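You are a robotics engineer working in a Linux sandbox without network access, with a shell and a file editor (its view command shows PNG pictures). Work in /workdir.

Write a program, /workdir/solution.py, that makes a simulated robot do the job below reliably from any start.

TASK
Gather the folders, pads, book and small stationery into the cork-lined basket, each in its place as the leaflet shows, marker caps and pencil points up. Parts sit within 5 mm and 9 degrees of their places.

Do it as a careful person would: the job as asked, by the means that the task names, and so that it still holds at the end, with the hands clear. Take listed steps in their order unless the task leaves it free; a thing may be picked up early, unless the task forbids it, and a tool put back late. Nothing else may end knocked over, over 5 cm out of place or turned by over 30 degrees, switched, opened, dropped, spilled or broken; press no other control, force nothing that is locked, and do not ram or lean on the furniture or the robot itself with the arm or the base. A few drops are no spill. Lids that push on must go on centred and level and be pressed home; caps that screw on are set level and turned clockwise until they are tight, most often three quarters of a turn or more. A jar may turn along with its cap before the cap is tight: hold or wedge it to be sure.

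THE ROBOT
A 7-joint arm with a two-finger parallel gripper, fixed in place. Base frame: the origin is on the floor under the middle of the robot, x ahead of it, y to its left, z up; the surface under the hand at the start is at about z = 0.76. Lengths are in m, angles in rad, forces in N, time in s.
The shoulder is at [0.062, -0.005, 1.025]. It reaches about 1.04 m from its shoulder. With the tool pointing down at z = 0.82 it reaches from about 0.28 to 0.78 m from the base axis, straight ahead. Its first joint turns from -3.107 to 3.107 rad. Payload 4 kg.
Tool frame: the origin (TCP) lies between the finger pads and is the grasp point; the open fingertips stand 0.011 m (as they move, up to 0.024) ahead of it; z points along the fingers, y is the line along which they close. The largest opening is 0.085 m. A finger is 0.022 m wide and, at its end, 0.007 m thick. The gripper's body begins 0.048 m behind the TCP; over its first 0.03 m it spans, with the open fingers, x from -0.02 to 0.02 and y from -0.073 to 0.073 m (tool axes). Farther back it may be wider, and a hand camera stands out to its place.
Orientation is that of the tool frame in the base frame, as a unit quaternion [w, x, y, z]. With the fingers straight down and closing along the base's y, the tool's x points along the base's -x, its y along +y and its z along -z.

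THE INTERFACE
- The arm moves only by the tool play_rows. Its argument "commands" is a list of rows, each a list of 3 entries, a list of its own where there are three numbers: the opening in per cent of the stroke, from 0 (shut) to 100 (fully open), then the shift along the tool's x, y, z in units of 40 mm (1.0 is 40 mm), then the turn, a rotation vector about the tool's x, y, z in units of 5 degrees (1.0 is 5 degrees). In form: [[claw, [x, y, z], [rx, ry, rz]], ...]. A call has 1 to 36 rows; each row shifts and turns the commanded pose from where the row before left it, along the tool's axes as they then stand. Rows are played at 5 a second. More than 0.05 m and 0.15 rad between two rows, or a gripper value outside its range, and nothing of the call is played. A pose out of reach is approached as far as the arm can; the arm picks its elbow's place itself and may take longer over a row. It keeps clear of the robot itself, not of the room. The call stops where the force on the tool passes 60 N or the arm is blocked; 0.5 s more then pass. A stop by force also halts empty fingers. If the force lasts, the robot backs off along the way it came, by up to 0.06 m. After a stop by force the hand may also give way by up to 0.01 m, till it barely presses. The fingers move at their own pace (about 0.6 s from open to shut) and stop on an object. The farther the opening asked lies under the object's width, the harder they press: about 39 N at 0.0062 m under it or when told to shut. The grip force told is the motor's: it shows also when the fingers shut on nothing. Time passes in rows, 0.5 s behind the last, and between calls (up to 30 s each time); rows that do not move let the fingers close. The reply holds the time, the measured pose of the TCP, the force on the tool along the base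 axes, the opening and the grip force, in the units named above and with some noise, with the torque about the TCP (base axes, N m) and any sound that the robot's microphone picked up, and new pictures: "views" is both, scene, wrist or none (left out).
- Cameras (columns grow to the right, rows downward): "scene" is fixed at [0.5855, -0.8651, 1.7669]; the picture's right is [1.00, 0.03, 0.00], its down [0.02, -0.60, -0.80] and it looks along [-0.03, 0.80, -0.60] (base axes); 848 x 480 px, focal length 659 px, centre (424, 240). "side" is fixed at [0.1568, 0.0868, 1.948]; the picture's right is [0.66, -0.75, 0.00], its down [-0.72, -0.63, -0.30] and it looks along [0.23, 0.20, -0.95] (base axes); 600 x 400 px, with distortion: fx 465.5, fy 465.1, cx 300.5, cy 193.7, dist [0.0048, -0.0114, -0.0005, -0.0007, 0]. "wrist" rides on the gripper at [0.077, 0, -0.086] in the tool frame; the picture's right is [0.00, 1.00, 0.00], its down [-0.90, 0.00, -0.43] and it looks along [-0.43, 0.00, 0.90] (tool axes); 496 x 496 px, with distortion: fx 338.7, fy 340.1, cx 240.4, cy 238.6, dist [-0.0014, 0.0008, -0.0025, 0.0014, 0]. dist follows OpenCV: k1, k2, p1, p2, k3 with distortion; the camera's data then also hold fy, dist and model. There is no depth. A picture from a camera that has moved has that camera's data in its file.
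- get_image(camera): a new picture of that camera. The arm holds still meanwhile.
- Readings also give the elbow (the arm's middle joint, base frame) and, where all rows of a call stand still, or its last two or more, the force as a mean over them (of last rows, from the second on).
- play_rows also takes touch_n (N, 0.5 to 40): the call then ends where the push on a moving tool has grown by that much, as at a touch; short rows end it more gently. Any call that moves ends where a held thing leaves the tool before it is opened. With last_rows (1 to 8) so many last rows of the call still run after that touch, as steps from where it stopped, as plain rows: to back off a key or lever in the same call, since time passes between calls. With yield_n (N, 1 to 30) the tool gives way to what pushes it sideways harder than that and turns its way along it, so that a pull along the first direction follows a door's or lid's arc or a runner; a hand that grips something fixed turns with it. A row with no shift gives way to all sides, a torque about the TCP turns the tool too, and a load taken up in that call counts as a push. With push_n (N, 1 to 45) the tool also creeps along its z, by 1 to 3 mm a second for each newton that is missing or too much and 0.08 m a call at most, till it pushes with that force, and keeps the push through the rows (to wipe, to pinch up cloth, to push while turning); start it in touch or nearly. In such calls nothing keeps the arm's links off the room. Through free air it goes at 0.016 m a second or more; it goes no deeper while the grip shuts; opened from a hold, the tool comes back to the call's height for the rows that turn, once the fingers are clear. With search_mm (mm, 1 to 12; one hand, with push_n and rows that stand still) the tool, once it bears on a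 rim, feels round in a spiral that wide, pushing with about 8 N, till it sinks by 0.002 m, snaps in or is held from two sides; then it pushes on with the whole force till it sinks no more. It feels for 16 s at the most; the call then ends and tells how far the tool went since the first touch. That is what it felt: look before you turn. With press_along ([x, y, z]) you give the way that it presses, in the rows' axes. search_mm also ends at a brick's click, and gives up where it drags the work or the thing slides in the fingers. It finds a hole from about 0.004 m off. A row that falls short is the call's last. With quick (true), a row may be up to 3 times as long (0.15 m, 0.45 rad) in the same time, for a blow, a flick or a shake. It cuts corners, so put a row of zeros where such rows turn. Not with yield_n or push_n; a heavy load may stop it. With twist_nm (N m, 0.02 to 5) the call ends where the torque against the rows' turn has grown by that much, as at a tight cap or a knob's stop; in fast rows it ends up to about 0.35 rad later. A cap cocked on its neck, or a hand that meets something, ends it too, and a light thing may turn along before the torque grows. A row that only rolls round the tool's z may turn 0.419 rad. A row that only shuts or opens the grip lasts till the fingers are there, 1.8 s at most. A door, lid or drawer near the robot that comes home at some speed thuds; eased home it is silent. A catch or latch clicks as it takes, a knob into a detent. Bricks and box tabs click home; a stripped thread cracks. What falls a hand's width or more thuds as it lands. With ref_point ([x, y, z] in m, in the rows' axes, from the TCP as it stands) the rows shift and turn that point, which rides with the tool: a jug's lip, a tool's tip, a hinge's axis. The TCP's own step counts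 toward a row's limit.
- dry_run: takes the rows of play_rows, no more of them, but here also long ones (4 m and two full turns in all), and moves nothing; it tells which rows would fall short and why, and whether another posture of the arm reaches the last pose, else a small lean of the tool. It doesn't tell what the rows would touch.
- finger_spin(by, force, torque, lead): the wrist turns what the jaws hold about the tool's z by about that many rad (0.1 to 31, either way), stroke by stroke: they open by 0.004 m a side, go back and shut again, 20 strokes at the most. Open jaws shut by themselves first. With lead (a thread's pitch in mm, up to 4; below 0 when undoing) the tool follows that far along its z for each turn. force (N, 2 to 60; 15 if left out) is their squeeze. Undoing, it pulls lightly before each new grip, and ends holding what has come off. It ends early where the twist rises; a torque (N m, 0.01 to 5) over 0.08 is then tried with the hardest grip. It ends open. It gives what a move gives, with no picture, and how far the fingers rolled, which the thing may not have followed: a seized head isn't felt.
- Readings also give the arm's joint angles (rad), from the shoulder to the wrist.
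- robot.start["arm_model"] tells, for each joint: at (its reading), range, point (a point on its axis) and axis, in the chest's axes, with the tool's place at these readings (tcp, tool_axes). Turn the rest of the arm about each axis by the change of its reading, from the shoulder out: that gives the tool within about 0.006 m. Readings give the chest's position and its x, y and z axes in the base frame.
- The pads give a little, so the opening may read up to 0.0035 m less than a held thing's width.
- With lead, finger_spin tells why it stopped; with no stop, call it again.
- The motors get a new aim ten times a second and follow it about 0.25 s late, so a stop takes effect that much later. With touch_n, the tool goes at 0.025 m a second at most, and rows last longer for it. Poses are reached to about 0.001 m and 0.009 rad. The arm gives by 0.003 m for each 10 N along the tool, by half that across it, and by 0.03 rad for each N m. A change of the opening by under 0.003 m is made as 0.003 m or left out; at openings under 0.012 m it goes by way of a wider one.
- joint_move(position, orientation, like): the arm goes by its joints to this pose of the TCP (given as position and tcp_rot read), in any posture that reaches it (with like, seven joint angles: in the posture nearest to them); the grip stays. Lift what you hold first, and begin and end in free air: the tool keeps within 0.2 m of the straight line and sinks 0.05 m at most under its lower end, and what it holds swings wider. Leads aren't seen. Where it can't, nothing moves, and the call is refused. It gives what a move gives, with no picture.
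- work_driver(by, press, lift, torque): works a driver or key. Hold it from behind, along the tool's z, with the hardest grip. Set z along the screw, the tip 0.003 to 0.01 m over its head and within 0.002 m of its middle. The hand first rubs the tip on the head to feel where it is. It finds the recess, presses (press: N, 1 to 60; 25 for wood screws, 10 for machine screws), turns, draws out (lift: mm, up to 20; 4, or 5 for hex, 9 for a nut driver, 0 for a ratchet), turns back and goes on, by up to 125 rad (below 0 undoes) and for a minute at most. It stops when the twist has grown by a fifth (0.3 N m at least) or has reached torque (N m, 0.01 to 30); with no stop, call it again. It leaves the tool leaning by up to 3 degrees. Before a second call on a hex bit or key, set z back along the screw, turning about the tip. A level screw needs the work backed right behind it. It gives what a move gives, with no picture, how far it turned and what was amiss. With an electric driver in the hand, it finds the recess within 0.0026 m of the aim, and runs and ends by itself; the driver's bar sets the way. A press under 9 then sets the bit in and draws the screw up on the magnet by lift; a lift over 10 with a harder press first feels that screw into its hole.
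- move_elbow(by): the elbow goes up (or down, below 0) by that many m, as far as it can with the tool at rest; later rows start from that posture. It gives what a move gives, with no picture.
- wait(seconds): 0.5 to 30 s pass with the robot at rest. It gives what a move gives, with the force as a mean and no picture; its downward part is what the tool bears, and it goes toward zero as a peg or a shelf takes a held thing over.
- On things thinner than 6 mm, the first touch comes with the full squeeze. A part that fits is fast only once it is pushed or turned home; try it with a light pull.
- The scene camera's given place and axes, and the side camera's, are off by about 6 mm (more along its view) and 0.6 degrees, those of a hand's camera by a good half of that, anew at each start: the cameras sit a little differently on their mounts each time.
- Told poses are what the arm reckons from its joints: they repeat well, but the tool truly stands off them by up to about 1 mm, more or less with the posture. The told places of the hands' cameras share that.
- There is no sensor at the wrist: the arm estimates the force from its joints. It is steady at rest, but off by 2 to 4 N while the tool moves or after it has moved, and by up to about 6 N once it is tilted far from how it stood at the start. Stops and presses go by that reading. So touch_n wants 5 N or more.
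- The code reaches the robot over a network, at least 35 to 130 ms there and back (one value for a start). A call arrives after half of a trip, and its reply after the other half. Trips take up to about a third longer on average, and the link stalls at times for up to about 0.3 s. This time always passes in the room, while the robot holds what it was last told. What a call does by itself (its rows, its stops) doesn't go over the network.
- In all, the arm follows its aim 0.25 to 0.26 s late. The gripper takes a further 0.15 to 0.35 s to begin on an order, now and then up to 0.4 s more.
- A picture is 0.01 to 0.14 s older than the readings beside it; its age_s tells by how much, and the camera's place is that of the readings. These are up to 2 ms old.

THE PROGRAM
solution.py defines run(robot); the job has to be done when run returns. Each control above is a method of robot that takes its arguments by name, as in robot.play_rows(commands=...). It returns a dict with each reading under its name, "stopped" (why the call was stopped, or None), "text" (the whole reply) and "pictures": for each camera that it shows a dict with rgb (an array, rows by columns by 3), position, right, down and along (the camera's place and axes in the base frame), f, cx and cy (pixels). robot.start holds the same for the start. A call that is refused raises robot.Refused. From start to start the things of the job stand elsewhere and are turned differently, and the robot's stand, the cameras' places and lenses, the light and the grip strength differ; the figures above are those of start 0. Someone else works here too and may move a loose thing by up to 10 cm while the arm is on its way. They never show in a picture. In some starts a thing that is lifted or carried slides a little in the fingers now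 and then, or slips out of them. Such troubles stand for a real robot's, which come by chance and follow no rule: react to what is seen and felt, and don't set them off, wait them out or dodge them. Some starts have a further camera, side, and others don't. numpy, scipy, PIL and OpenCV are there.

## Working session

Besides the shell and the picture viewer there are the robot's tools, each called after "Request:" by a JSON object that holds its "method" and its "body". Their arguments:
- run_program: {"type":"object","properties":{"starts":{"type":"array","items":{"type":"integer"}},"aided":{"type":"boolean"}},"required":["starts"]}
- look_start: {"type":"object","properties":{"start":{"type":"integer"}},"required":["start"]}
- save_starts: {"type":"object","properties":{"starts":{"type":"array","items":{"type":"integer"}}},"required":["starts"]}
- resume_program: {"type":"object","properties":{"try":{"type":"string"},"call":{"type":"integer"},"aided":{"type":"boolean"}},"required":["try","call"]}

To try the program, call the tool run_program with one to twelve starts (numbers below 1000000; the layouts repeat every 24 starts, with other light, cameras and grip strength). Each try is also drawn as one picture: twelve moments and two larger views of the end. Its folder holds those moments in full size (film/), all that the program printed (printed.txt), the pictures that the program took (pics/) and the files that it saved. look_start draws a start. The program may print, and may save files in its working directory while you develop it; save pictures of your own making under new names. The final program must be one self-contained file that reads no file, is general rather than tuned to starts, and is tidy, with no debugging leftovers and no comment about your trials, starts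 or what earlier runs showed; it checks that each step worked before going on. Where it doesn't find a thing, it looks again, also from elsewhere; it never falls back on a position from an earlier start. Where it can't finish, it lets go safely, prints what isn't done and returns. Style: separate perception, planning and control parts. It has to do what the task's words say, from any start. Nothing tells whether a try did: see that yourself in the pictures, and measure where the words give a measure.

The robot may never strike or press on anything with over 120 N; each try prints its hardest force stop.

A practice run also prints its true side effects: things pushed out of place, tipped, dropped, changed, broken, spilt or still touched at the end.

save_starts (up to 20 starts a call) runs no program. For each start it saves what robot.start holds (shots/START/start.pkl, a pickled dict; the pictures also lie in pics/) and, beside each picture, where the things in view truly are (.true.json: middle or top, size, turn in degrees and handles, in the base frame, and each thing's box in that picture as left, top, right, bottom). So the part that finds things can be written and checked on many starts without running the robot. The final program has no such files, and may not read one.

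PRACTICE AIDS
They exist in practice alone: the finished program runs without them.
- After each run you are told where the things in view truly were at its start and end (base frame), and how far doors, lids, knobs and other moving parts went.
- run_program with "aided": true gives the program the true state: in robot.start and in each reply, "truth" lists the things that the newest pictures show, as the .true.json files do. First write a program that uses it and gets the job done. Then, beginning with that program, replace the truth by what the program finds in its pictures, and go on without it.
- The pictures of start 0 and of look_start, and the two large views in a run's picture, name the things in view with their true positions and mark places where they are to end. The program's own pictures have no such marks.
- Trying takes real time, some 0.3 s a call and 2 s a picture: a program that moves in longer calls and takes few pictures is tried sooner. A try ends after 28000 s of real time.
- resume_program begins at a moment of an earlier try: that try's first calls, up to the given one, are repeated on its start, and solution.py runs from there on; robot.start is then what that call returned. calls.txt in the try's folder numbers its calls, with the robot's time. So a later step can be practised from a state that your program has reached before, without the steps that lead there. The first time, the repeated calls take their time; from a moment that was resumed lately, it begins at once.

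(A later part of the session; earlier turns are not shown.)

```bash
cd /workdir && cat dev/src/c1_shapes.py dev/src/c2_things.py
```

```text
# ======================================================================================
# Shapes and colours
# ======================================================================================


@dataclass
class Colour:
    hue: tuple
    saturation: tuple
    value: tuple

    def likeness(self, hsv):
        def band(x, limits, softness):
            return np.clip(1 + np.minimum(x - limits[0], limits[1] - x) / softness, 0, 1)

        middle = np.mean(self.hue)
        hue = (hsv[..., 0] - middle + 180) % 360 - 180 + middle
        return band(hue, self.hue, 6) * band(hsv[..., 1], self.saturation, 0.1) * band(hsv[..., 2], self.value, 0.1)


COLOURS = {
    "red": Colour((-12, 8), (0.52, 1), (0.2, 2)),
    "orange": Colour((22, 31), (0.7, 1), (0.5, 2)),
    "bright orange": Colour((22, 31), (0.68, 1), (0.8, 2)),
    "manila": Colour((38, 47), (0.45, 0.75), (0.25, 2)),
    "yellow": Colour((46, 58), (0.64, 1), (0.2, 2)),
    "green": Colour((115, 150), (0.35, 1), (0.2, 2)),
    "teal": Colour((158, 186), (0.42, 1), (0.15, 2)),
    "sky": Colour((198, 213), (0.5, 1), (0.18, 2)),
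    "blue": Colour((213, 232), (0.52, 0.85), (0.36, 2)),
    "purple": Colour((275, 315), (0.35, 1), (0.1, 0.8)),
    "pink": Colour((320, 355), (0.24, 0.48), (0.4, 2)),
    "eraser": Colour((-2, 12), (0.36, 0.56), (0.5, 2)),
    "wood": Colour((33, 44), (0.3, 0.5), (0.6, 2)),
    "white": Colour((0, 360), (0, 0.22), (0.55, 2)),
    "paper": Colour((0, 360), (0, 0.16), (0.42, 2)),
    "card": Colour((50, 170), (0, 0.36), (0.3, 2)),
    "grey": Colour((0, 360), (0, 0.15), (0.3, 0.8)),
    "black": Colour((0, 360), (0, 1), (0, 0.17)),
}
CORK_RGB = np.array([172.0, 132.0, 83.0])
RELIEF = "relief"  # in place of a colour: brighter than what lies beside it


@dataclass
class Outline:
    """Points on edges, with the edge's direction, the way out of the thing and the colour inside."""

    points: np.ndarray
    tangents: np.ndarray
    normals: np.ndarray
    colours: np.ndarray

    @staticmethod
    def joined(outlines):
        return Outline(*(np.concatenate(column) for column in zip(*(vars(o).values() for o in outlines))))

    def only(self, chosen):
        return Outline(*(column[chosen] for column in vars(self).values()))

    def at(self, frame):
        axes = frame[:3, :3].T
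        return Outline(carry(frame, self.points), self.tangents @ axes, self.normals @ axes, self.colours)


class Piece:
    """A convex piece of one colour, given by its corners in millimetres."""

    def __init__(self, colour, corners):
        hull = ConvexHull(np.asarray(corners, float) * MM)
        self.colour = colour
        self.corners = hull.points[hull.vertices]
        self.planes = hull.equations
        edges = [
            (face, other, *np.delete(hull.simplices[face], k))
            for face, neighbours in enumerate(hull.neighbors)
            for k, other in enumerate(neighbours)
            if face < other and self.planes[face, :3] @ self.planes[other, :3] < 1 - 1e-9
        ]
        self.faces, self.ends = np.array(edges)[:, :2], hull.points[np.array(edges)[:, 2:]]

    def silhouette(self, eye, spacing):
        facing = self.planes[:, :3] @ eye + self.planes[:, 3] > 0
        ends = self.ends[facing[self.faces[:, 0]] != facing[self.faces[:, 1]]]
        counts = np.maximum(1, np.round(np.linalg.norm(ends[:, 1] - ends[:, 0], axis=1) / spacing)).astype(int)
        shares = np.concatenate([(np.arange(n) + 0.5) / n for n in counts])[:, None]
        a, b = np.repeat(ends, counts, axis=0).transpose(1, 0, 2)
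        normals = unit(np.cross(b - a, a - eye))
        normals *= np.sign(np.sum(normals * (a - self.corners.mean(0)), axis=1))[:, None]
        return Outline(a + shares * (b - a), unit(b - a), normals, np.full(len(a), self.colour, object))

    def crossed(self, eye, points, reach):
        """Which rays from the eye meet the piece within the given share of the way to their point."""
        rate = (points - eye) @ self.planes[:, :3].T
        rate[np.abs(rate) < 1e-12] = 1e-12
        share = -(self.planes[:, :3] @ eye + self.planes[:, 3]) / rate
        enter, leave = np.where(rate < 0, share, 0).max(1), np.where(rate > 0, share, np.inf).min(1)
        return (enter < leave) & (enter < reach)


def block(colour, x, y, z, bevel=0.0):
    """A block between limits; a single number is a width about the middle."""
    limits = np.array([(-side / 2, side / 2) if np.isscalar(side) else side for side in (x, y, z)], float)
    size = limits[:, 1] - limits[:, 0]
    return Piece(colour, np.vstack([box_corners(size - 2 * bevel * (1 - axis), limits.mean(1)) for axis in np.eye(3)]))


def rod(colour, *rings):
    """A round piece along z, by the height and diameter of its rings."""
    angles = np.arange(16) * np.pi / 8
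    return Piece(colour, [(d / 2 * np.cos(a), d / 2 * np.sin(a), z) for z, d in rings for a in angles])


class Shape:
    """How a thing looks: convex pieces in its own frame."""

    def __init__(self, *pieces):
        self.pieces = pieces

    def outline(self, eye, spacing):
        parts = []
        for piece in self.pieces:
            outline = piece.silhouette(eye, spacing)
            beside = outline.points + 0.3 * MM * outline.normals
            hidden = np.zeros(len(beside), bool)
            for other in self.pieces:
                if other is not piece:
                    hidden |= other.crossed(eye, beside, np.inf if other.colour == piece.colour else 0.99)
            parts.append(outline.only(~hidden))
        return Outline.joined(parts)


class Assembly:
    """Shapes that keep their places to each other."""

    def __init__(self, members):
        self.members = list(members)

    def outline(self, eye, spacing):
        return Outline.joined(shape.outline(carry(inverse(at), eye), spacing).at(at) for shape, at in self.members)


class Pattern:
    """Flat rectangles and circles, darker inside than the surface round them, or the other way round."""

    def __init__(self, rectangles, circles=(), borders=()):
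        self.rectangles, self.circles, self.borders = list(rectangles), list(circles), list(borders)

    def outline(self, eye, spacing):
        points, normals = [], []
        for sign, (*centre, width, height) in [(-1, r) for r in self.rectangles] + [(1, r) for r in self.borders]:
            for along, across, length, breadth in ((X, Y, width, height), (Y, X, height, width)):
                count = max(2, int(length / spacing))
                for side, share in itertools.product((-1, 1), np.linspace(-1, 1, count)):
                    points.append(np.r_[centre, 0] + along * share * (length / 2 - 3 * MM) + across * side * breadth / 2)
                    normals.append(sign * side * across)
        for *centre, diameter in self.circles:
            for angle in np.arange(12) * np.pi / 6:
                normals.append(-np.array([np.cos(angle), np.sin(angle), 0]))
                points.append(np.r_[centre, 0] - normals[-1] * diameter / 2)
        normals = np.array(normals)
        return Outline(np.array(points), np.cross(normals, Z), normals, np.full(len(normals), RELIEF, object))


# ======================================================================================
# The things of the job
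# ======================================================================================

TABLE = 0.76
CORK_TOP = TABLE + 0.0565
CORK = np.array([0, 0, 332.1, 241.6]) * MM


@dataclass(eq=False)
class Part:
    """A thing that goes into the basket.

    Its frame has the origin under its foot, x along its width, y away from its front and z up, as it stands
    in the basket. The basket's frame lies in the middle of the cork's top: x to the right, y to the back.
    """

    name: str
    size: np.ndarray
    shape: Shape
    mouth: np.ndarray  # middle, then width and breadth, or diameter
    depth: float
    kind: str
    home: np.ndarray = None  # where it stands in the rack or lies on the pen rest
    turns: int = 1  # in how many turns about z it looks the same
    bodies: list = field(default_factory=list)

    def __post_init__(self):
        self.size, self.mouth, self.depth = np.array(self.size) * MM, np.array(self.mouth) * MM, self.depth * MM
        self.bodies = self.bodies or [Box(pose(Z * self.size[2] / 2), self.size)]
        for body in self.bodies:
            body.name = self.name

    @property
    def seat(self):
        return pose((*self.mouth[:2], -self.depth))


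def in_rack(x, y, lean=0.0):
    return pose(np.array([x, y, 5]) * MM, rot(X * -lean * DEG))


def on_rest(place, length, height):
    """Pens lie side by side along the rest's y, pointing along its x."""
    return pose(np.array([-length / 2, place, height]) * MM, rot(Y * 90 * DEG))


def folder(name, colour, v, y):
    shape = Shape(block(colour, 305, 6, (0, 225)))
    return Part(name, (305, 6, 225), shape, (0, v, 311.5, 9), 45, "flat", in_rack(0, y, 2))


def pad(name, colour, size, mouth, home):
    width, thickness, height = size
    top = block("white", width, thickness, (height - 0.2, height))
    cover = block(colour, width, (-thickness / 2 - 0.1, -thickness / 2), (0, height - 0.1))
    return Part(name, size, Shape(top, cover), mouth, 45, "flat", in_rack(*home))


def marker(colour, u, place):
    shape = Shape(rod(colour, (0, 12), (2.5, 15), (12, 16.2)), rod("white", (12, 16.2), (96.3, 16.2)),
                  rod(colour, (96.3, 16.4), (130, 16.4), (134, 15), (136, 12)))
    return Part(f"{colour} marker", (16, 16, 136), shape, (u, -45.8, 18.9), 45, "pen", on_rest(place, 136, 23), 0)


def pencil(name, u, place):
    shape = Shape(rod("eraser", (0, 5), (1, 6), (5, 6)), rod("green", (18.3, 7), (156.5, 7)),
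                  rod("wood", (156.5, 6.6), (170, 1.6)))
    return Part(name, (7.4, 7.4, 175), shape, (u, -7.8, 10.9), 45, "pen", on_rest(place, 175, 19), 0)


def stapler(colour, length, u, width):
    end = length / 2
    profile = [(-end, 11, 0), (-end, 11, 4), (end - 3, 11, 0), (end - 3, 11, 4), (1 - end, 8.2, 19.5),
               (-0.69 * end, 10.9, 22.5), (0.22 * end, 7.5, 28.5), (0.81 * end, 6.1, 29.8), (end - 0.5, 6.9, 24),
               (end - 7.3, 11, 23.5), (end, 6.2, 14.6)]
    shape = Shape(Piece(colour, [(x, side * y, z) for x, y, z in profile for side in (-1, 1)]))
    return Part(f"{colour} stapler", (length, 22, 29), shape, (u, -50.6, width, 26.3), 13, "small")


def charger(colour, u):
    shape = Shape(block(colour, 37.8, 23.6, (0, 42.5), bevel=1.7))
    bodies = [Box.spanning((-0.019, 0.019), (-0.012, 0.012), (0, 0.042)),
              Box.spanning((-0.012, 0.012), (-0.002, 0.002), (0.042, 0.061))]
    return Part(f"{colour} charger", (38, 24, 42), shape, (u, -94.7, 42.1, 28.1), 20, "small", turns=2, bodies=bodies)


def battery_pack():
    shape = Shape(block("card", 75, (7.5, 8.3), (0, 110), bevel=0.3))
    bodies = [Box.spanning((-0.0375, 0.0375), (0.0075, 0.0085), (0, 0.11)),
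              Box.spanning((-0.031, 0.031), (-0.0085, 0.0075), (0, 0.055))]
    return Part("battery pack", (75, 17, 110), shape, (12.1, -6.8, 79.8, 20.7), 30, "pack", in_rack(-90, -130),
                bodies=bodies)


def glue_stick():
    shape = Shape(rod("black", (0, 20.6), (11.4, 20.6)), rod("orange", (11.4, 21.3), (84.5, 21.3), (85.5, 19.3)))
    return Part("glue stick", (21, 21, 85.5), shape, (135.1, -91.8, 23.8), 35, "small", turns=0)


STEPS = [  # in the leaflet's order
    folder("manila folder", "manila", 103.2, -4),
    folder("payroll folder", "teal", 78.2, 38),
    pad("blue steno pad", "sky", (146, 8, 214), (80, 52.2, 151.6, 11.5), (-80, -87.5)),
    pad("yellow steno pad", "yellow", (146, 8, 214), (-80, 52.2, 151.6, 11.5), (80, -46)),
    pad("black notebook", "black", (142, 8, 195), (80, 25.2, 147.7, 11.6), (-80, -46)),
    pad("red notebook", "red", (142, 8, 195), (-80, 25.2, 147.7, 11.6), (79.3, -88.3)),
    battery_pack(),
    pad("book", "purple", (110, 16, 175), (-97.9, -6.8, 115.7, 19.7), (59.5, -129.7)),
    pencil("left pencil", 98.1, 40),
    pencil("right pencil", 138.1, -40),
    marker("red", 68.1, 0),
    marker("green", 105.1, -80),
    marker("blue", 142.1, 80),
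    stapler("yellow", 66, -7.8, 71.2),
    stapler("red", 92, -107.7, 97.3),
    charger("teal", -79.8),
    charger("grey", -134.8),
    glue_stick(),
    Part("pink cube", (45, 45, 41.6), Shape(block("pink", 45, 45, (0, 41.6))), (66.1, -88.7, 49, 49), 20, "small", turns=4),
    Part("staple box", (60, 20, 38), Shape(block("blue", 60, 20, (0, 38))), (-11.8, -94.6, 64.2, 24), 20, "small",
         turns=2),
]
BASKET = Pattern([p.mouth for p in STEPS if len(p.mouth) == 4], [p.mouth for p in STEPS if len(p.mouth) == 3], [CORK])

RACKED = [part for part in STEPS if part.kind in ("flat", "pack")]
PENS = [part for part in STEPS if part.kind == "pen"]
LEAFLET_LEAN = turn(X * -30 * DEG)
LEAFLET = Assembly([(Shape(block("paper", 420, (0, 1), (0, 300))), LEAFLET_LEAN)])


def solid(name, x, y, z):
    return Box.spanning(*np.array([x, y, z]) * MM, name)


FIXTURES = {
    "basket": [solid("cork", (-178, 178), (-133, 133), (-56, 0))]
    + [solid("rim", (-181, 181), (side * 123, side * 136), (-56, 4)) for side in (-1, 1)]
    + [solid("rim", (side * 168, side * 181), (-136, 136), (-56, 4)) for side in (-1, 1)],
    "rack": [solid("rack", (-168, 168), (-157, 67), (0, 35))],
    "pen rest": [solid("pen rest", (-46, 46), (-102, 102), (0, 6))]
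    + [solid("rail", (side * 36, side * 45), (-102, 102), (0, 24)) for side in (-1, 1)],
    "leaflet": [solid("leaflet", (-215, 215), (-5, 10), (0, 305)).at(LEAFLET_LEAN),
                solid("leaflet", (-215, 215), (150, 260), (0, 250))],
}
```

```bash
cd /workdir && cat dev/src/d1_views.py dev/src/d2_fits.py dev/src/d3_scene.py
```

```text
# ======================================================================================
# Perception: pictures, outlines and fits
# ======================================================================================


class View:
    """One picture of the wrist camera, with what the hand hides in it."""

    def __init__(self, picture, opening, mount_error=np.eye(4), gains=(1, 1, 1)):
        axes = np.array([picture["right"], picture["down"], picture["along"]]).T
        self.told = pose(picture["position"], Rotation.from_matrix(axes).as_matrix())
        self.tool = self.told @ inverse(CAMERA_MOUNT)
        self.focal = np.array([picture["f"], picture.get("fy", picture["f"])])
        self.centre = np.array([picture["cx"], picture["cy"]])
        self.distortion = np.array(picture.get("dist", np.zeros(5)), float)
        self.raw = np.asarray(picture["rgb"], np.float32)
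        self.opening = opening
        self.adjust(mount_error, gains)

    def adjust(self, mount_error, gains):
        """Takes in what is known of the camera's mount and of its colour cast."""
        self.frame = self.told @ mount_error
        self.eye = self.frame[:3, 3]
        self.rgb = self.raw * np.float32(gains)
        self.maps = {}
        self.free = np.zeros(self.raw.shape[:2], np.uint8)
        self.free[3:-3, 3:-3] = 1
        for box in hand_boxes(self.opening)[:13]:
            pixels = self.project(box.grown(1.2 * MM).at(self.tool).corners())
            cv2.fillConvexPoly(self.free, cv2.convexHull(np.round(pixels).astype(np.int32)), 0)

    def project(self, points):
        """Pixels of points; those behind the camera fall far outside."""
        local = carry(inverse(self.frame), points)
        depth = np.maximum(local[..., 2], 0.1 * np.hypot(local[..., 0], local[..., 1]) + 1e-9)
        x, y = local[..., 0] / depth, local[..., 1] / depth
        square = x * x + y * y
        k1, k2, p1, p2 = np.multiply.outer(self.distortion[:4], square < 2)
        gain = 1 + square * (k1 + square * k2)
        bent = np.stack([x * gain + 2 * p1 * x * y + p2 * (square + 2 * x * x),
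                         y * gain + 2 * p2 * x * y + p1 * (square + 2 * y * y)], axis=-1)
        return bent * self.focal + self.centre

    def rays(self, pixels):
        """Rays of pixels in the camera's frame, at unit depth."""
        matrix = np.array([[self.focal[0], 0, self.centre[0]], [0, self.focal[1], self.centre[1]], [0, 0, 1]])
        flat = cv2.undistortPoints(np.reshape(pixels, (-1, 1, 2)).astype(float), matrix, self.distortion)
        return np.c_[flat.reshape(-1, 2), np.ones(len(flat))]

    def sample(self, image, pixels, smooth=cv2.INTER_LINEAR):
        """An image's values at pixels (an array of rows of them); zero outside."""
        pixels = np.asarray(pixels, np.float32)
        return cv2.remap(image, pixels[..., 0], pixels[..., 1], smooth)

    def shows(self, pixels):
        return self.sample(self.free, pixels[None], cv2.INTER_NEAREST)[0] > 0

    def likeness(self, colour):
        """How well each pixel agrees with a colour, from 0 to 1."""
        if colour == RELIEF and colour not in self.maps:
            light = np.log(cv2.GaussianBlur(self.rgb, (0, 0), 0.8).sum(2) + 40)
            self.maps[colour] = np.clip((light - cv2.GaussianBlur(light, (0, 0), 10)) / 0.15, -1, 1)
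        if colour not in self.maps:
            if "hsv" not in self.maps:
                self.maps["hsv"] = cv2.cvtColor(cv2.GaussianBlur(self.rgb, (0, 0), 0.7) / 255, cv2.COLOR_RGB2HSV)
            self.maps[colour] = COLOURS[colour].likeness(self.maps["hsv"]).astype(np.float32)
        return self.maps[colour]


@dataclass
class Sighting:
    """Edges of a shape as one view shows them: for each point, the line that it must lie on."""

    view: View
    points: np.ndarray
    lines: np.ndarray
    weights: np.ndarray
    expected: int

    def misses(self, frame, camera=None):
        """How far, in pixels, the points lie off their lines when the shape is at that pose."""
        local = carry(inverse(self.view.frame if camera is None else camera) @ frame, self.points)
        return self.view.focal[0] * np.sum(self.lines * local, axis=1) / local[:, 2]


def visible_outline(view, shape, frame, hiders):
    eye = carry(inverse(frame), view.eye)
    spacing = np.clip(5 * np.linalg.norm(eye - Z * 0.05) / view.focal[0], 2 * MM, 6 * MM)
    outline = shape.outline(eye, spacing)
    seen = outline.at(frame)
    pixels = view.project(seen.points)
    keep = view.shows(pixels)
    for box in hiders:
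        keep &= ~box.blocks(view.eye, seen.points + 1 * MM * seen.normals)
    return outline.only(keep)


def find_edges(view, shape, frame, reach, hiders=()):
    """Searches across the shape's outline, up to so many pixels, for where the picture has its edges."""
    outline = visible_outline(view, shape, frame, hiders)
    if len(outline.points) < 3:
        return Sighting(view, np.zeros((0, 3)), np.zeros((0, 3)), np.zeros(0), 0)
    seen = outline.at(frame)
    pixels = view.project(seen.points)
    along = unit(view.project(seen.points + 1e-4 * seen.tangents) - pixels)
    across = np.c_[along[:, 1], -along[:, 0]]
    across *= np.sign(np.sum((view.project(seen.points + 1e-4 * seen.normals) - pixels) * across, axis=1))[:, None]

    steps = np.arange(-np.ceil(reach) - 3, np.ceil(reach) + 3.01, 0.5)
    track = pixels[:, None] + across[:, None] * steps[:, None]
    profile = np.mean([view.sample(view.rgb, track + k * along[:, None], cv2.INTER_CUBIC) for k in (-1, 0, 1)], axis=0)
    fall = profile[:, 4:-6] - profile[:, 6:-4]
    change = np.linalg.norm(fall, axis=2)
    fitting = np.ones((len(pixels), len(steps) - 12))
    for colour in set(outline.colours):
        rows = outline.colours == colour
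        if colour == RELIEF:
            change[rows] = np.maximum(fall[rows].sum(2), 0) / np.sqrt(3)
        else:
            like = view.sample(view.likeness(colour), track[rows])
            inside = np.maximum(np.maximum(like[:, 1:-11], like[:, 3:-9]), like[:, 5:-7])
            fitting[rows] = inside * (1 - 0.7 * np.minimum(like[:, 9:-3], like[:, 11:-1]))
    before, here, after = change[:, :-2], change[:, 1:-1], change[:, 2:]
    offsets = steps[6:-6] + 0.25 * (before - after) / np.minimum(before - 2 * here + after, -1e-6)
    clear = view.sample(view.free, track[:, 6:-6], cv2.INTER_NEAREST) > 0
    merit = ((here >= before) & (here > after) & (here > 5) & clear) * fitting * here / (here + 10)
    best = np.arange(len(pixels)), np.argmax(merit * np.exp(-0.4 * (steps[6:-6] / reach) ** 2), axis=1)
    good = merit[best] > 0.1
    if not good.any():
        return Sighting(view, np.zeros((0, 3)), np.zeros((0, 3)), np.zeros(0), len(good))
    found = (pixels + across * offsets[best][:, None])[good]
    lines = np.cross(view.rays(found), view.rays(found + along[good]))
    lines /= np.linalg.norm(lines[:, :2], axis=1, keepdims=True)
    return Sighting(view, outline.points[good], lines, np.minimum(2 * merit[best][good], 1), len(good))


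@dataclass
class Fit:
    frame: np.ndarray
    support: float  # the share of the outline in sight that lies on edges of the picture
    count: int  # how many points of the outline were in sight
    spread: np.ndarray  # how uncertain the six freedoms still are

    def holds(self, support=0.55, count=15):
        return self.support >= support and self.count >= count


def solve_robustly(misses, weights, freedom, tolerance, step):
    """Gauss-Newton on pixel misses, against a prior of zero with the given spreads."""
    freedom = np.asarray(freedom, float)
    weights = weights * min(1, 60 / max(weights.sum(), 1)) / 0.5**2
    for round_ in range(6):
        now = misses(step)
        slopes = np.array([misses(step + 1e-6 * axis) - now for axis in np.eye(len(step))]).T / 1e-6
        trust = weights / (1 + (now / (tolerance * max(1, 3 - round_))) ** 2) ** 2
        normal = slopes.T @ (slopes * trust[:, None]) + np.diag(freedom**-2)
        step = step - np.linalg.solve(normal, slopes.T @ (trust * now) + step / freedom**2)
    return step, np.sqrt(np.diag(np.linalg.inv(normal)))


def fit_shape(shape, guess, views, freedom, hiders=(), reaches=(8, 4, 2), pivot=np.eye(4)):
    """Moves a shape from its guessed pose until its outline lies on the edges of the views.

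    The freedom gives the spreads of shift and turn along the axes of the pivot, a pose in the shape's frame.
    """
    frame, back = guess, inverse(pivot)
    for reach in reaches:
        sightings = [find_edges(view, shape, frame, reach, hiders) for view in views]
        offset = back @ inverse(guess) @ frame @ pivot
        start = np.r_[offset[:3, 3], rotvec(offset)]

        def misses(step):
            return np.concatenate([s.misses(guess @ pivot @ twist(step) @ back) for s in sightings])

        weights = np.concatenate([s.weights for s in sightings])
        step, spread = solve_robustly(misses, weights, freedom, max(0.7, reach / 4), start)
        frame = guess @ pivot @ twist(step) @ back
    count = sum(s.expected for s in sightings)
    return Fit(frame, np.sum(weights * np.exp(-0.5 * (misses(step) / 1.0) ** 2)) / max(count, 1), count, spread)


def scan(views, marks, centre, reach, yaws, step=3 * MM, keep=3):
    """The best upright poses, within reach of a centre, for marks: (colour, weight, points in the thing's frame)."""
    radius = max(np.linalg.norm(points[:, :2], axis=1).max() for _, _, points in marks)
    cells, border = int(reach / step), int(radius / step) + 2
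    ticks = np.arange(-cells - border, cells + border + 1) * step
    grid = np.stack(np.meshgrid(centre[0] + ticks, centre[1] + ticks, indexing="ij"), axis=-1)
    layers = {}

    def layer(colour, level):
        if (colour, level) not in layers:
            points = np.dstack([grid, np.full(grid.shape[:2], centre[2] + level * 4 * MM)])
            total, seen = 0, 0
            for view in views:
                pixels = view.project(points)
                free = view.sample(view.free, pixels, cv2.INTER_NEAREST).astype(np.float32)
                total, seen = total + free * view.sample(view.likeness(colour), pixels), seen + free
            layers[colour, level] = total / np.maximum(seen, 1)
        return layers[colour, level]

    size = 2 * cells + 1
    scores = np.zeros((len(yaws), size, size), np.float32)
    for score, yaw in zip(scores, yaws):
        for colour, weight, points in marks:
            places = np.round(points @ rot(Z * yaw).T / [step, step, 4 * MM]).astype(int) + [border, border, 0]
            part = np.zeros_like(score)
            for i, j, level in places:
                part += layer(colour, level)[i:i + size, j:j + size]
            score += weight / len(points) * part
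    best = []
    for _ in range(keep):
        k, i, j = np.unravel_index(np.argmax(scores), scores.shape)
        best.append((float(scores[k, i, j]), upright(*grid[i + border, j + border], centre[2], yaws[k])))
        alike = np.abs(wrap(np.asarray(yaws) - yaws[k])) < 30 * DEG
        scores[alike, max(0, i - 4):i + 5, max(0, j - 4):j + 5] = -np.inf
    return best


# ======================================================================================
# Perception: where the things are
# ======================================================================================

ON_TABLE = (0.01, 0.01, 1e-4, 1e-4, 1e-4, 0.15)
ALL_ROUND = np.arange(0, 360, 2) * DEG


class Scene:
    """What is known of the things' poses, by fixture name or by part."""

    def __init__(self):
        self.at = {}
        self.placed = set()

    def seat(self, part):
        return self.at["basket"] @ part.seat

    def move(self, fixture, frame):
        """Notes a fixture's new pose; what stands in it goes along."""
        riders = [part for part in STEPS if self.holder(part) == fixture]
        for part in riders:
            self.at[part] = frame @ inverse(self.at[fixture]) @ self.at[part]
        self.at[fixture] = frame

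    def holder(self, part):
        """The fixture in which the part stands, if any."""
        if part in self.placed:
            return "basket"
        fixture = "pen rest" if part.kind == "pen" else "rack"
        if part.home is not None and part in self.at and fixture in self.at:
            middle = Z * part.size[2] / 2
            if np.linalg.norm(carry(self.at[part], middle) - carry(self.at[fixture] @ part.home, middle)) < 0.03:
                return fixture
        return None

    def boxes(self, without=()):
        found = []
        for thing, frame in self.at.items():
            if thing not in without:
                found += [box.at(frame) for box in (FIXTURES[thing] if isinstance(thing, str) else thing.bodies)]
        return found

    def hiders(self, without=()):
        """The boxes that may hide a thing from the camera."""
        return [box for box in self.boxes(without) if box.name != "rail"]


def points_inside(piece):
    corners = piece.corners[np.linspace(0, len(piece.corners) - 1, 12).astype(int)]
    middle = piece.corners.mean(0)
    return np.vstack([middle + share * (corners - middle) for share in (0.3, 0.7)])


def points_round(low, high, height, count=6):
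    """Points on a level rectangle."""
    xs, ys = np.linspace(low[0], high[0], count), np.linspace(low[1], high[1], count)
    return np.array([(x, y, height) for x in xs for y in ys if x in xs[[0, -1]] or y in ys[[0, -1]]])


def best_fit(shape, guesses, views, freedom, hiders=lambda guess: (), reaches=(8, 4, 2)):
    fits = [fit_shape(shape, guess, views, freedom, hiders(guess), reaches) for guess in guesses]
    return max(fits, key=lambda fit: fit.support * min(1, fit.count / 40))


def search_basket(scene, views, centre, reach, yaws=ALL_ROUND):
    """Finds the basket by the pattern of the pockets in its cork."""
    groups = Pattern(BASKET.rectangles[:6]), Pattern(BASKET.rectangles[6:]), Pattern([], BASKET.circles)
    marks = []
    for group in groups + (Pattern([], [], BASKET.borders),):
        edges = group.outline(None, 0.02)
        marks += [(RELIEF, side, edges.points - side * 4 * MM * edges.normals) for side in (1, -1)]
    guesses = [frame for _, frame in scan(views, marks, np.r_[centre[:2], CORK_TOP], reach, yaws, keep=6)]

    def contents(guess):
        return [body.at(guess @ part.seat).grown(2 * MM) for part in scene.placed for body in part.bodies]

    return best_fit(BASKET, guesses, views, (0.01, 0.01, 0.005, 0.002, 0.002, 0.05), contents)


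def calibrate(views, basket):
    """The error of the camera's mount, from views of the basket; also gives the basket's pose."""
    step = np.zeros(12)
    for reach in (10, 5, 2, 2):
        for view in views:
            view.adjust(twist(step[:6]), (1, 1, 1))
        sightings = [find_edges(view, BASKET, basket @ twist(step[6:]), reach) for view in views]

        def misses(trial):
            frame, mount = basket @ twist(trial[6:]), twist(trial[:6])
            return np.concatenate([s.misses(frame, s.view.told @ mount) for s in sightings])

        weights = np.concatenate([s.weights for s in sightings])
        freedom = [0.03] * 3 + [0.06] * 3 + [0.05, 0.05, 0.02, 0.003, 0.003, 0.1]
        step, _ = solve_robustly(misses, weights, freedom, max(0.7, reach / 4), step)
    support = np.sum(np.abs(misses(step)) < 1) / max(1, sum(s.expected for s in sightings))
    return twist(step[:6]), Fit(basket @ twist(step[6:]), support, len(weights), np.zeros(6))


def colour_gains(views, basket):
    """Factors for red, green and blue that give the cork its usual colour."""
    edges = Pattern(BASKET.rectangles).outline(None, 0.01)
    cork = carry(basket, edges.points - 4 * MM * edges.normals)
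    samples = []
    for view in views:
        pixels = view.project(cork)
        samples.append(view.sample(view.raw, pixels[None])[0][view.shows(pixels)])
    return CORK_RGB / np.median(np.vstack(samples), axis=0)


def search_holder(fixture, parts, views, centre, reach, yaws):
    """Finds the rack or the pen rest by the parts that are still in it."""
    marks = []
    for part in parts:
        for piece in part.shape.pieces:
            inside = points_inside(piece)
            if fixture == "rack":
                inside[:, 2] = np.maximum(inside[:, 2], part.size[2] - (0.03 if piece.colour != "white" else 0))
            inside = carry(part.home, inside)
            beside = np.vstack([inside[::2] + Y * 0.016, inside[1::2] - Y * 0.016])
            marks += [(piece.colour, 1, inside), (piece.colour, -0.7, beside)]
    guesses = [frame for _, frame in scan(views, marks, np.r_[centre[:2], TABLE], reach, yaws, keep=4)]

    def members(guess):
        bodies = [body.grown(-0.4 * MM).at(guess @ part.home) for part in parts for body in part.bodies]
        return bodies + [FIXTURES["rack"][0].at(guess)] if fixture == "rack" else []

    return best_fit(Assembly((part.shape, part.home) for part in parts), guesses, views, ON_TABLE, members)


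def search_leaflet(views, centre, reach, yaws):
    def border(inset):
        sheet = points_round((-0.21 + inset, inset), (0.21 - inset, 0.3 - inset), 0, 9)
        return carry(LEAFLET_LEAN, sheet[:, [0, 2, 1]])

    marks = [("paper", 1, border(6 * MM)), ("paper", -1, border(-10 * MM))]
    guesses = [frame for _, frame in scan(views, marks, np.r_[centre[:2], TABLE], reach, yaws, step=6 * MM)]
    return best_fit(LEAFLET, guesses, views, (0.02, 0.02, 0.003, 0.02, 1e-4, 0.1), reaches=(14, 8, 4, 3))


def search_part(scene, part, views, centre, reach):
    """Finds a part that stands on the table."""
    piece = max(part.shape.pieces, key=lambda p: np.ptp(p.corners, axis=0).prod())
    inside = points_inside(piece)
    low, high = piece.corners.min(0) - 7 * MM, piece.corners.max(0) + 7 * MM
    ring = points_round(low, high, part.size[2] * 0.8)
    marks = [(piece.colour, 1, inside), (piece.colour, -1, ring)]
    if piece.colour == "orange":
        top, ring = points_round(low / 4, high / 4, part.size[2], 3), points_round(low, high, part.size[2])
        marks += [(key, sign, points) for key in ("bright orange", RELIEF) for sign, points in ((1, top), (-1, ring))]
    yaws = np.arange(0, 360 / max(part.turns, 2), 10) * DEG if part.turns else [0.0]
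    others = Boxes(scene.boxes(without=[part]))
    guesses = []
    for _, frame in scan(views, marks, np.r_[centre[:2], TABLE], reach, yaws, keep=8):
        if len(guesses) < 4 and Boxes(part.bodies).gap_to(others, frame) > -4 * MM:
            guesses += [frame, frame @ turn(Z * np.pi)] if part.turns == 1 else [frame]
    if not guesses:
        return Fit(np.eye(4), 0, 0, np.zeros(6))
    return best_fit(part.shape, guesses, views, ON_TABLE, lambda guess: scene.hiders(without=[part]))
```

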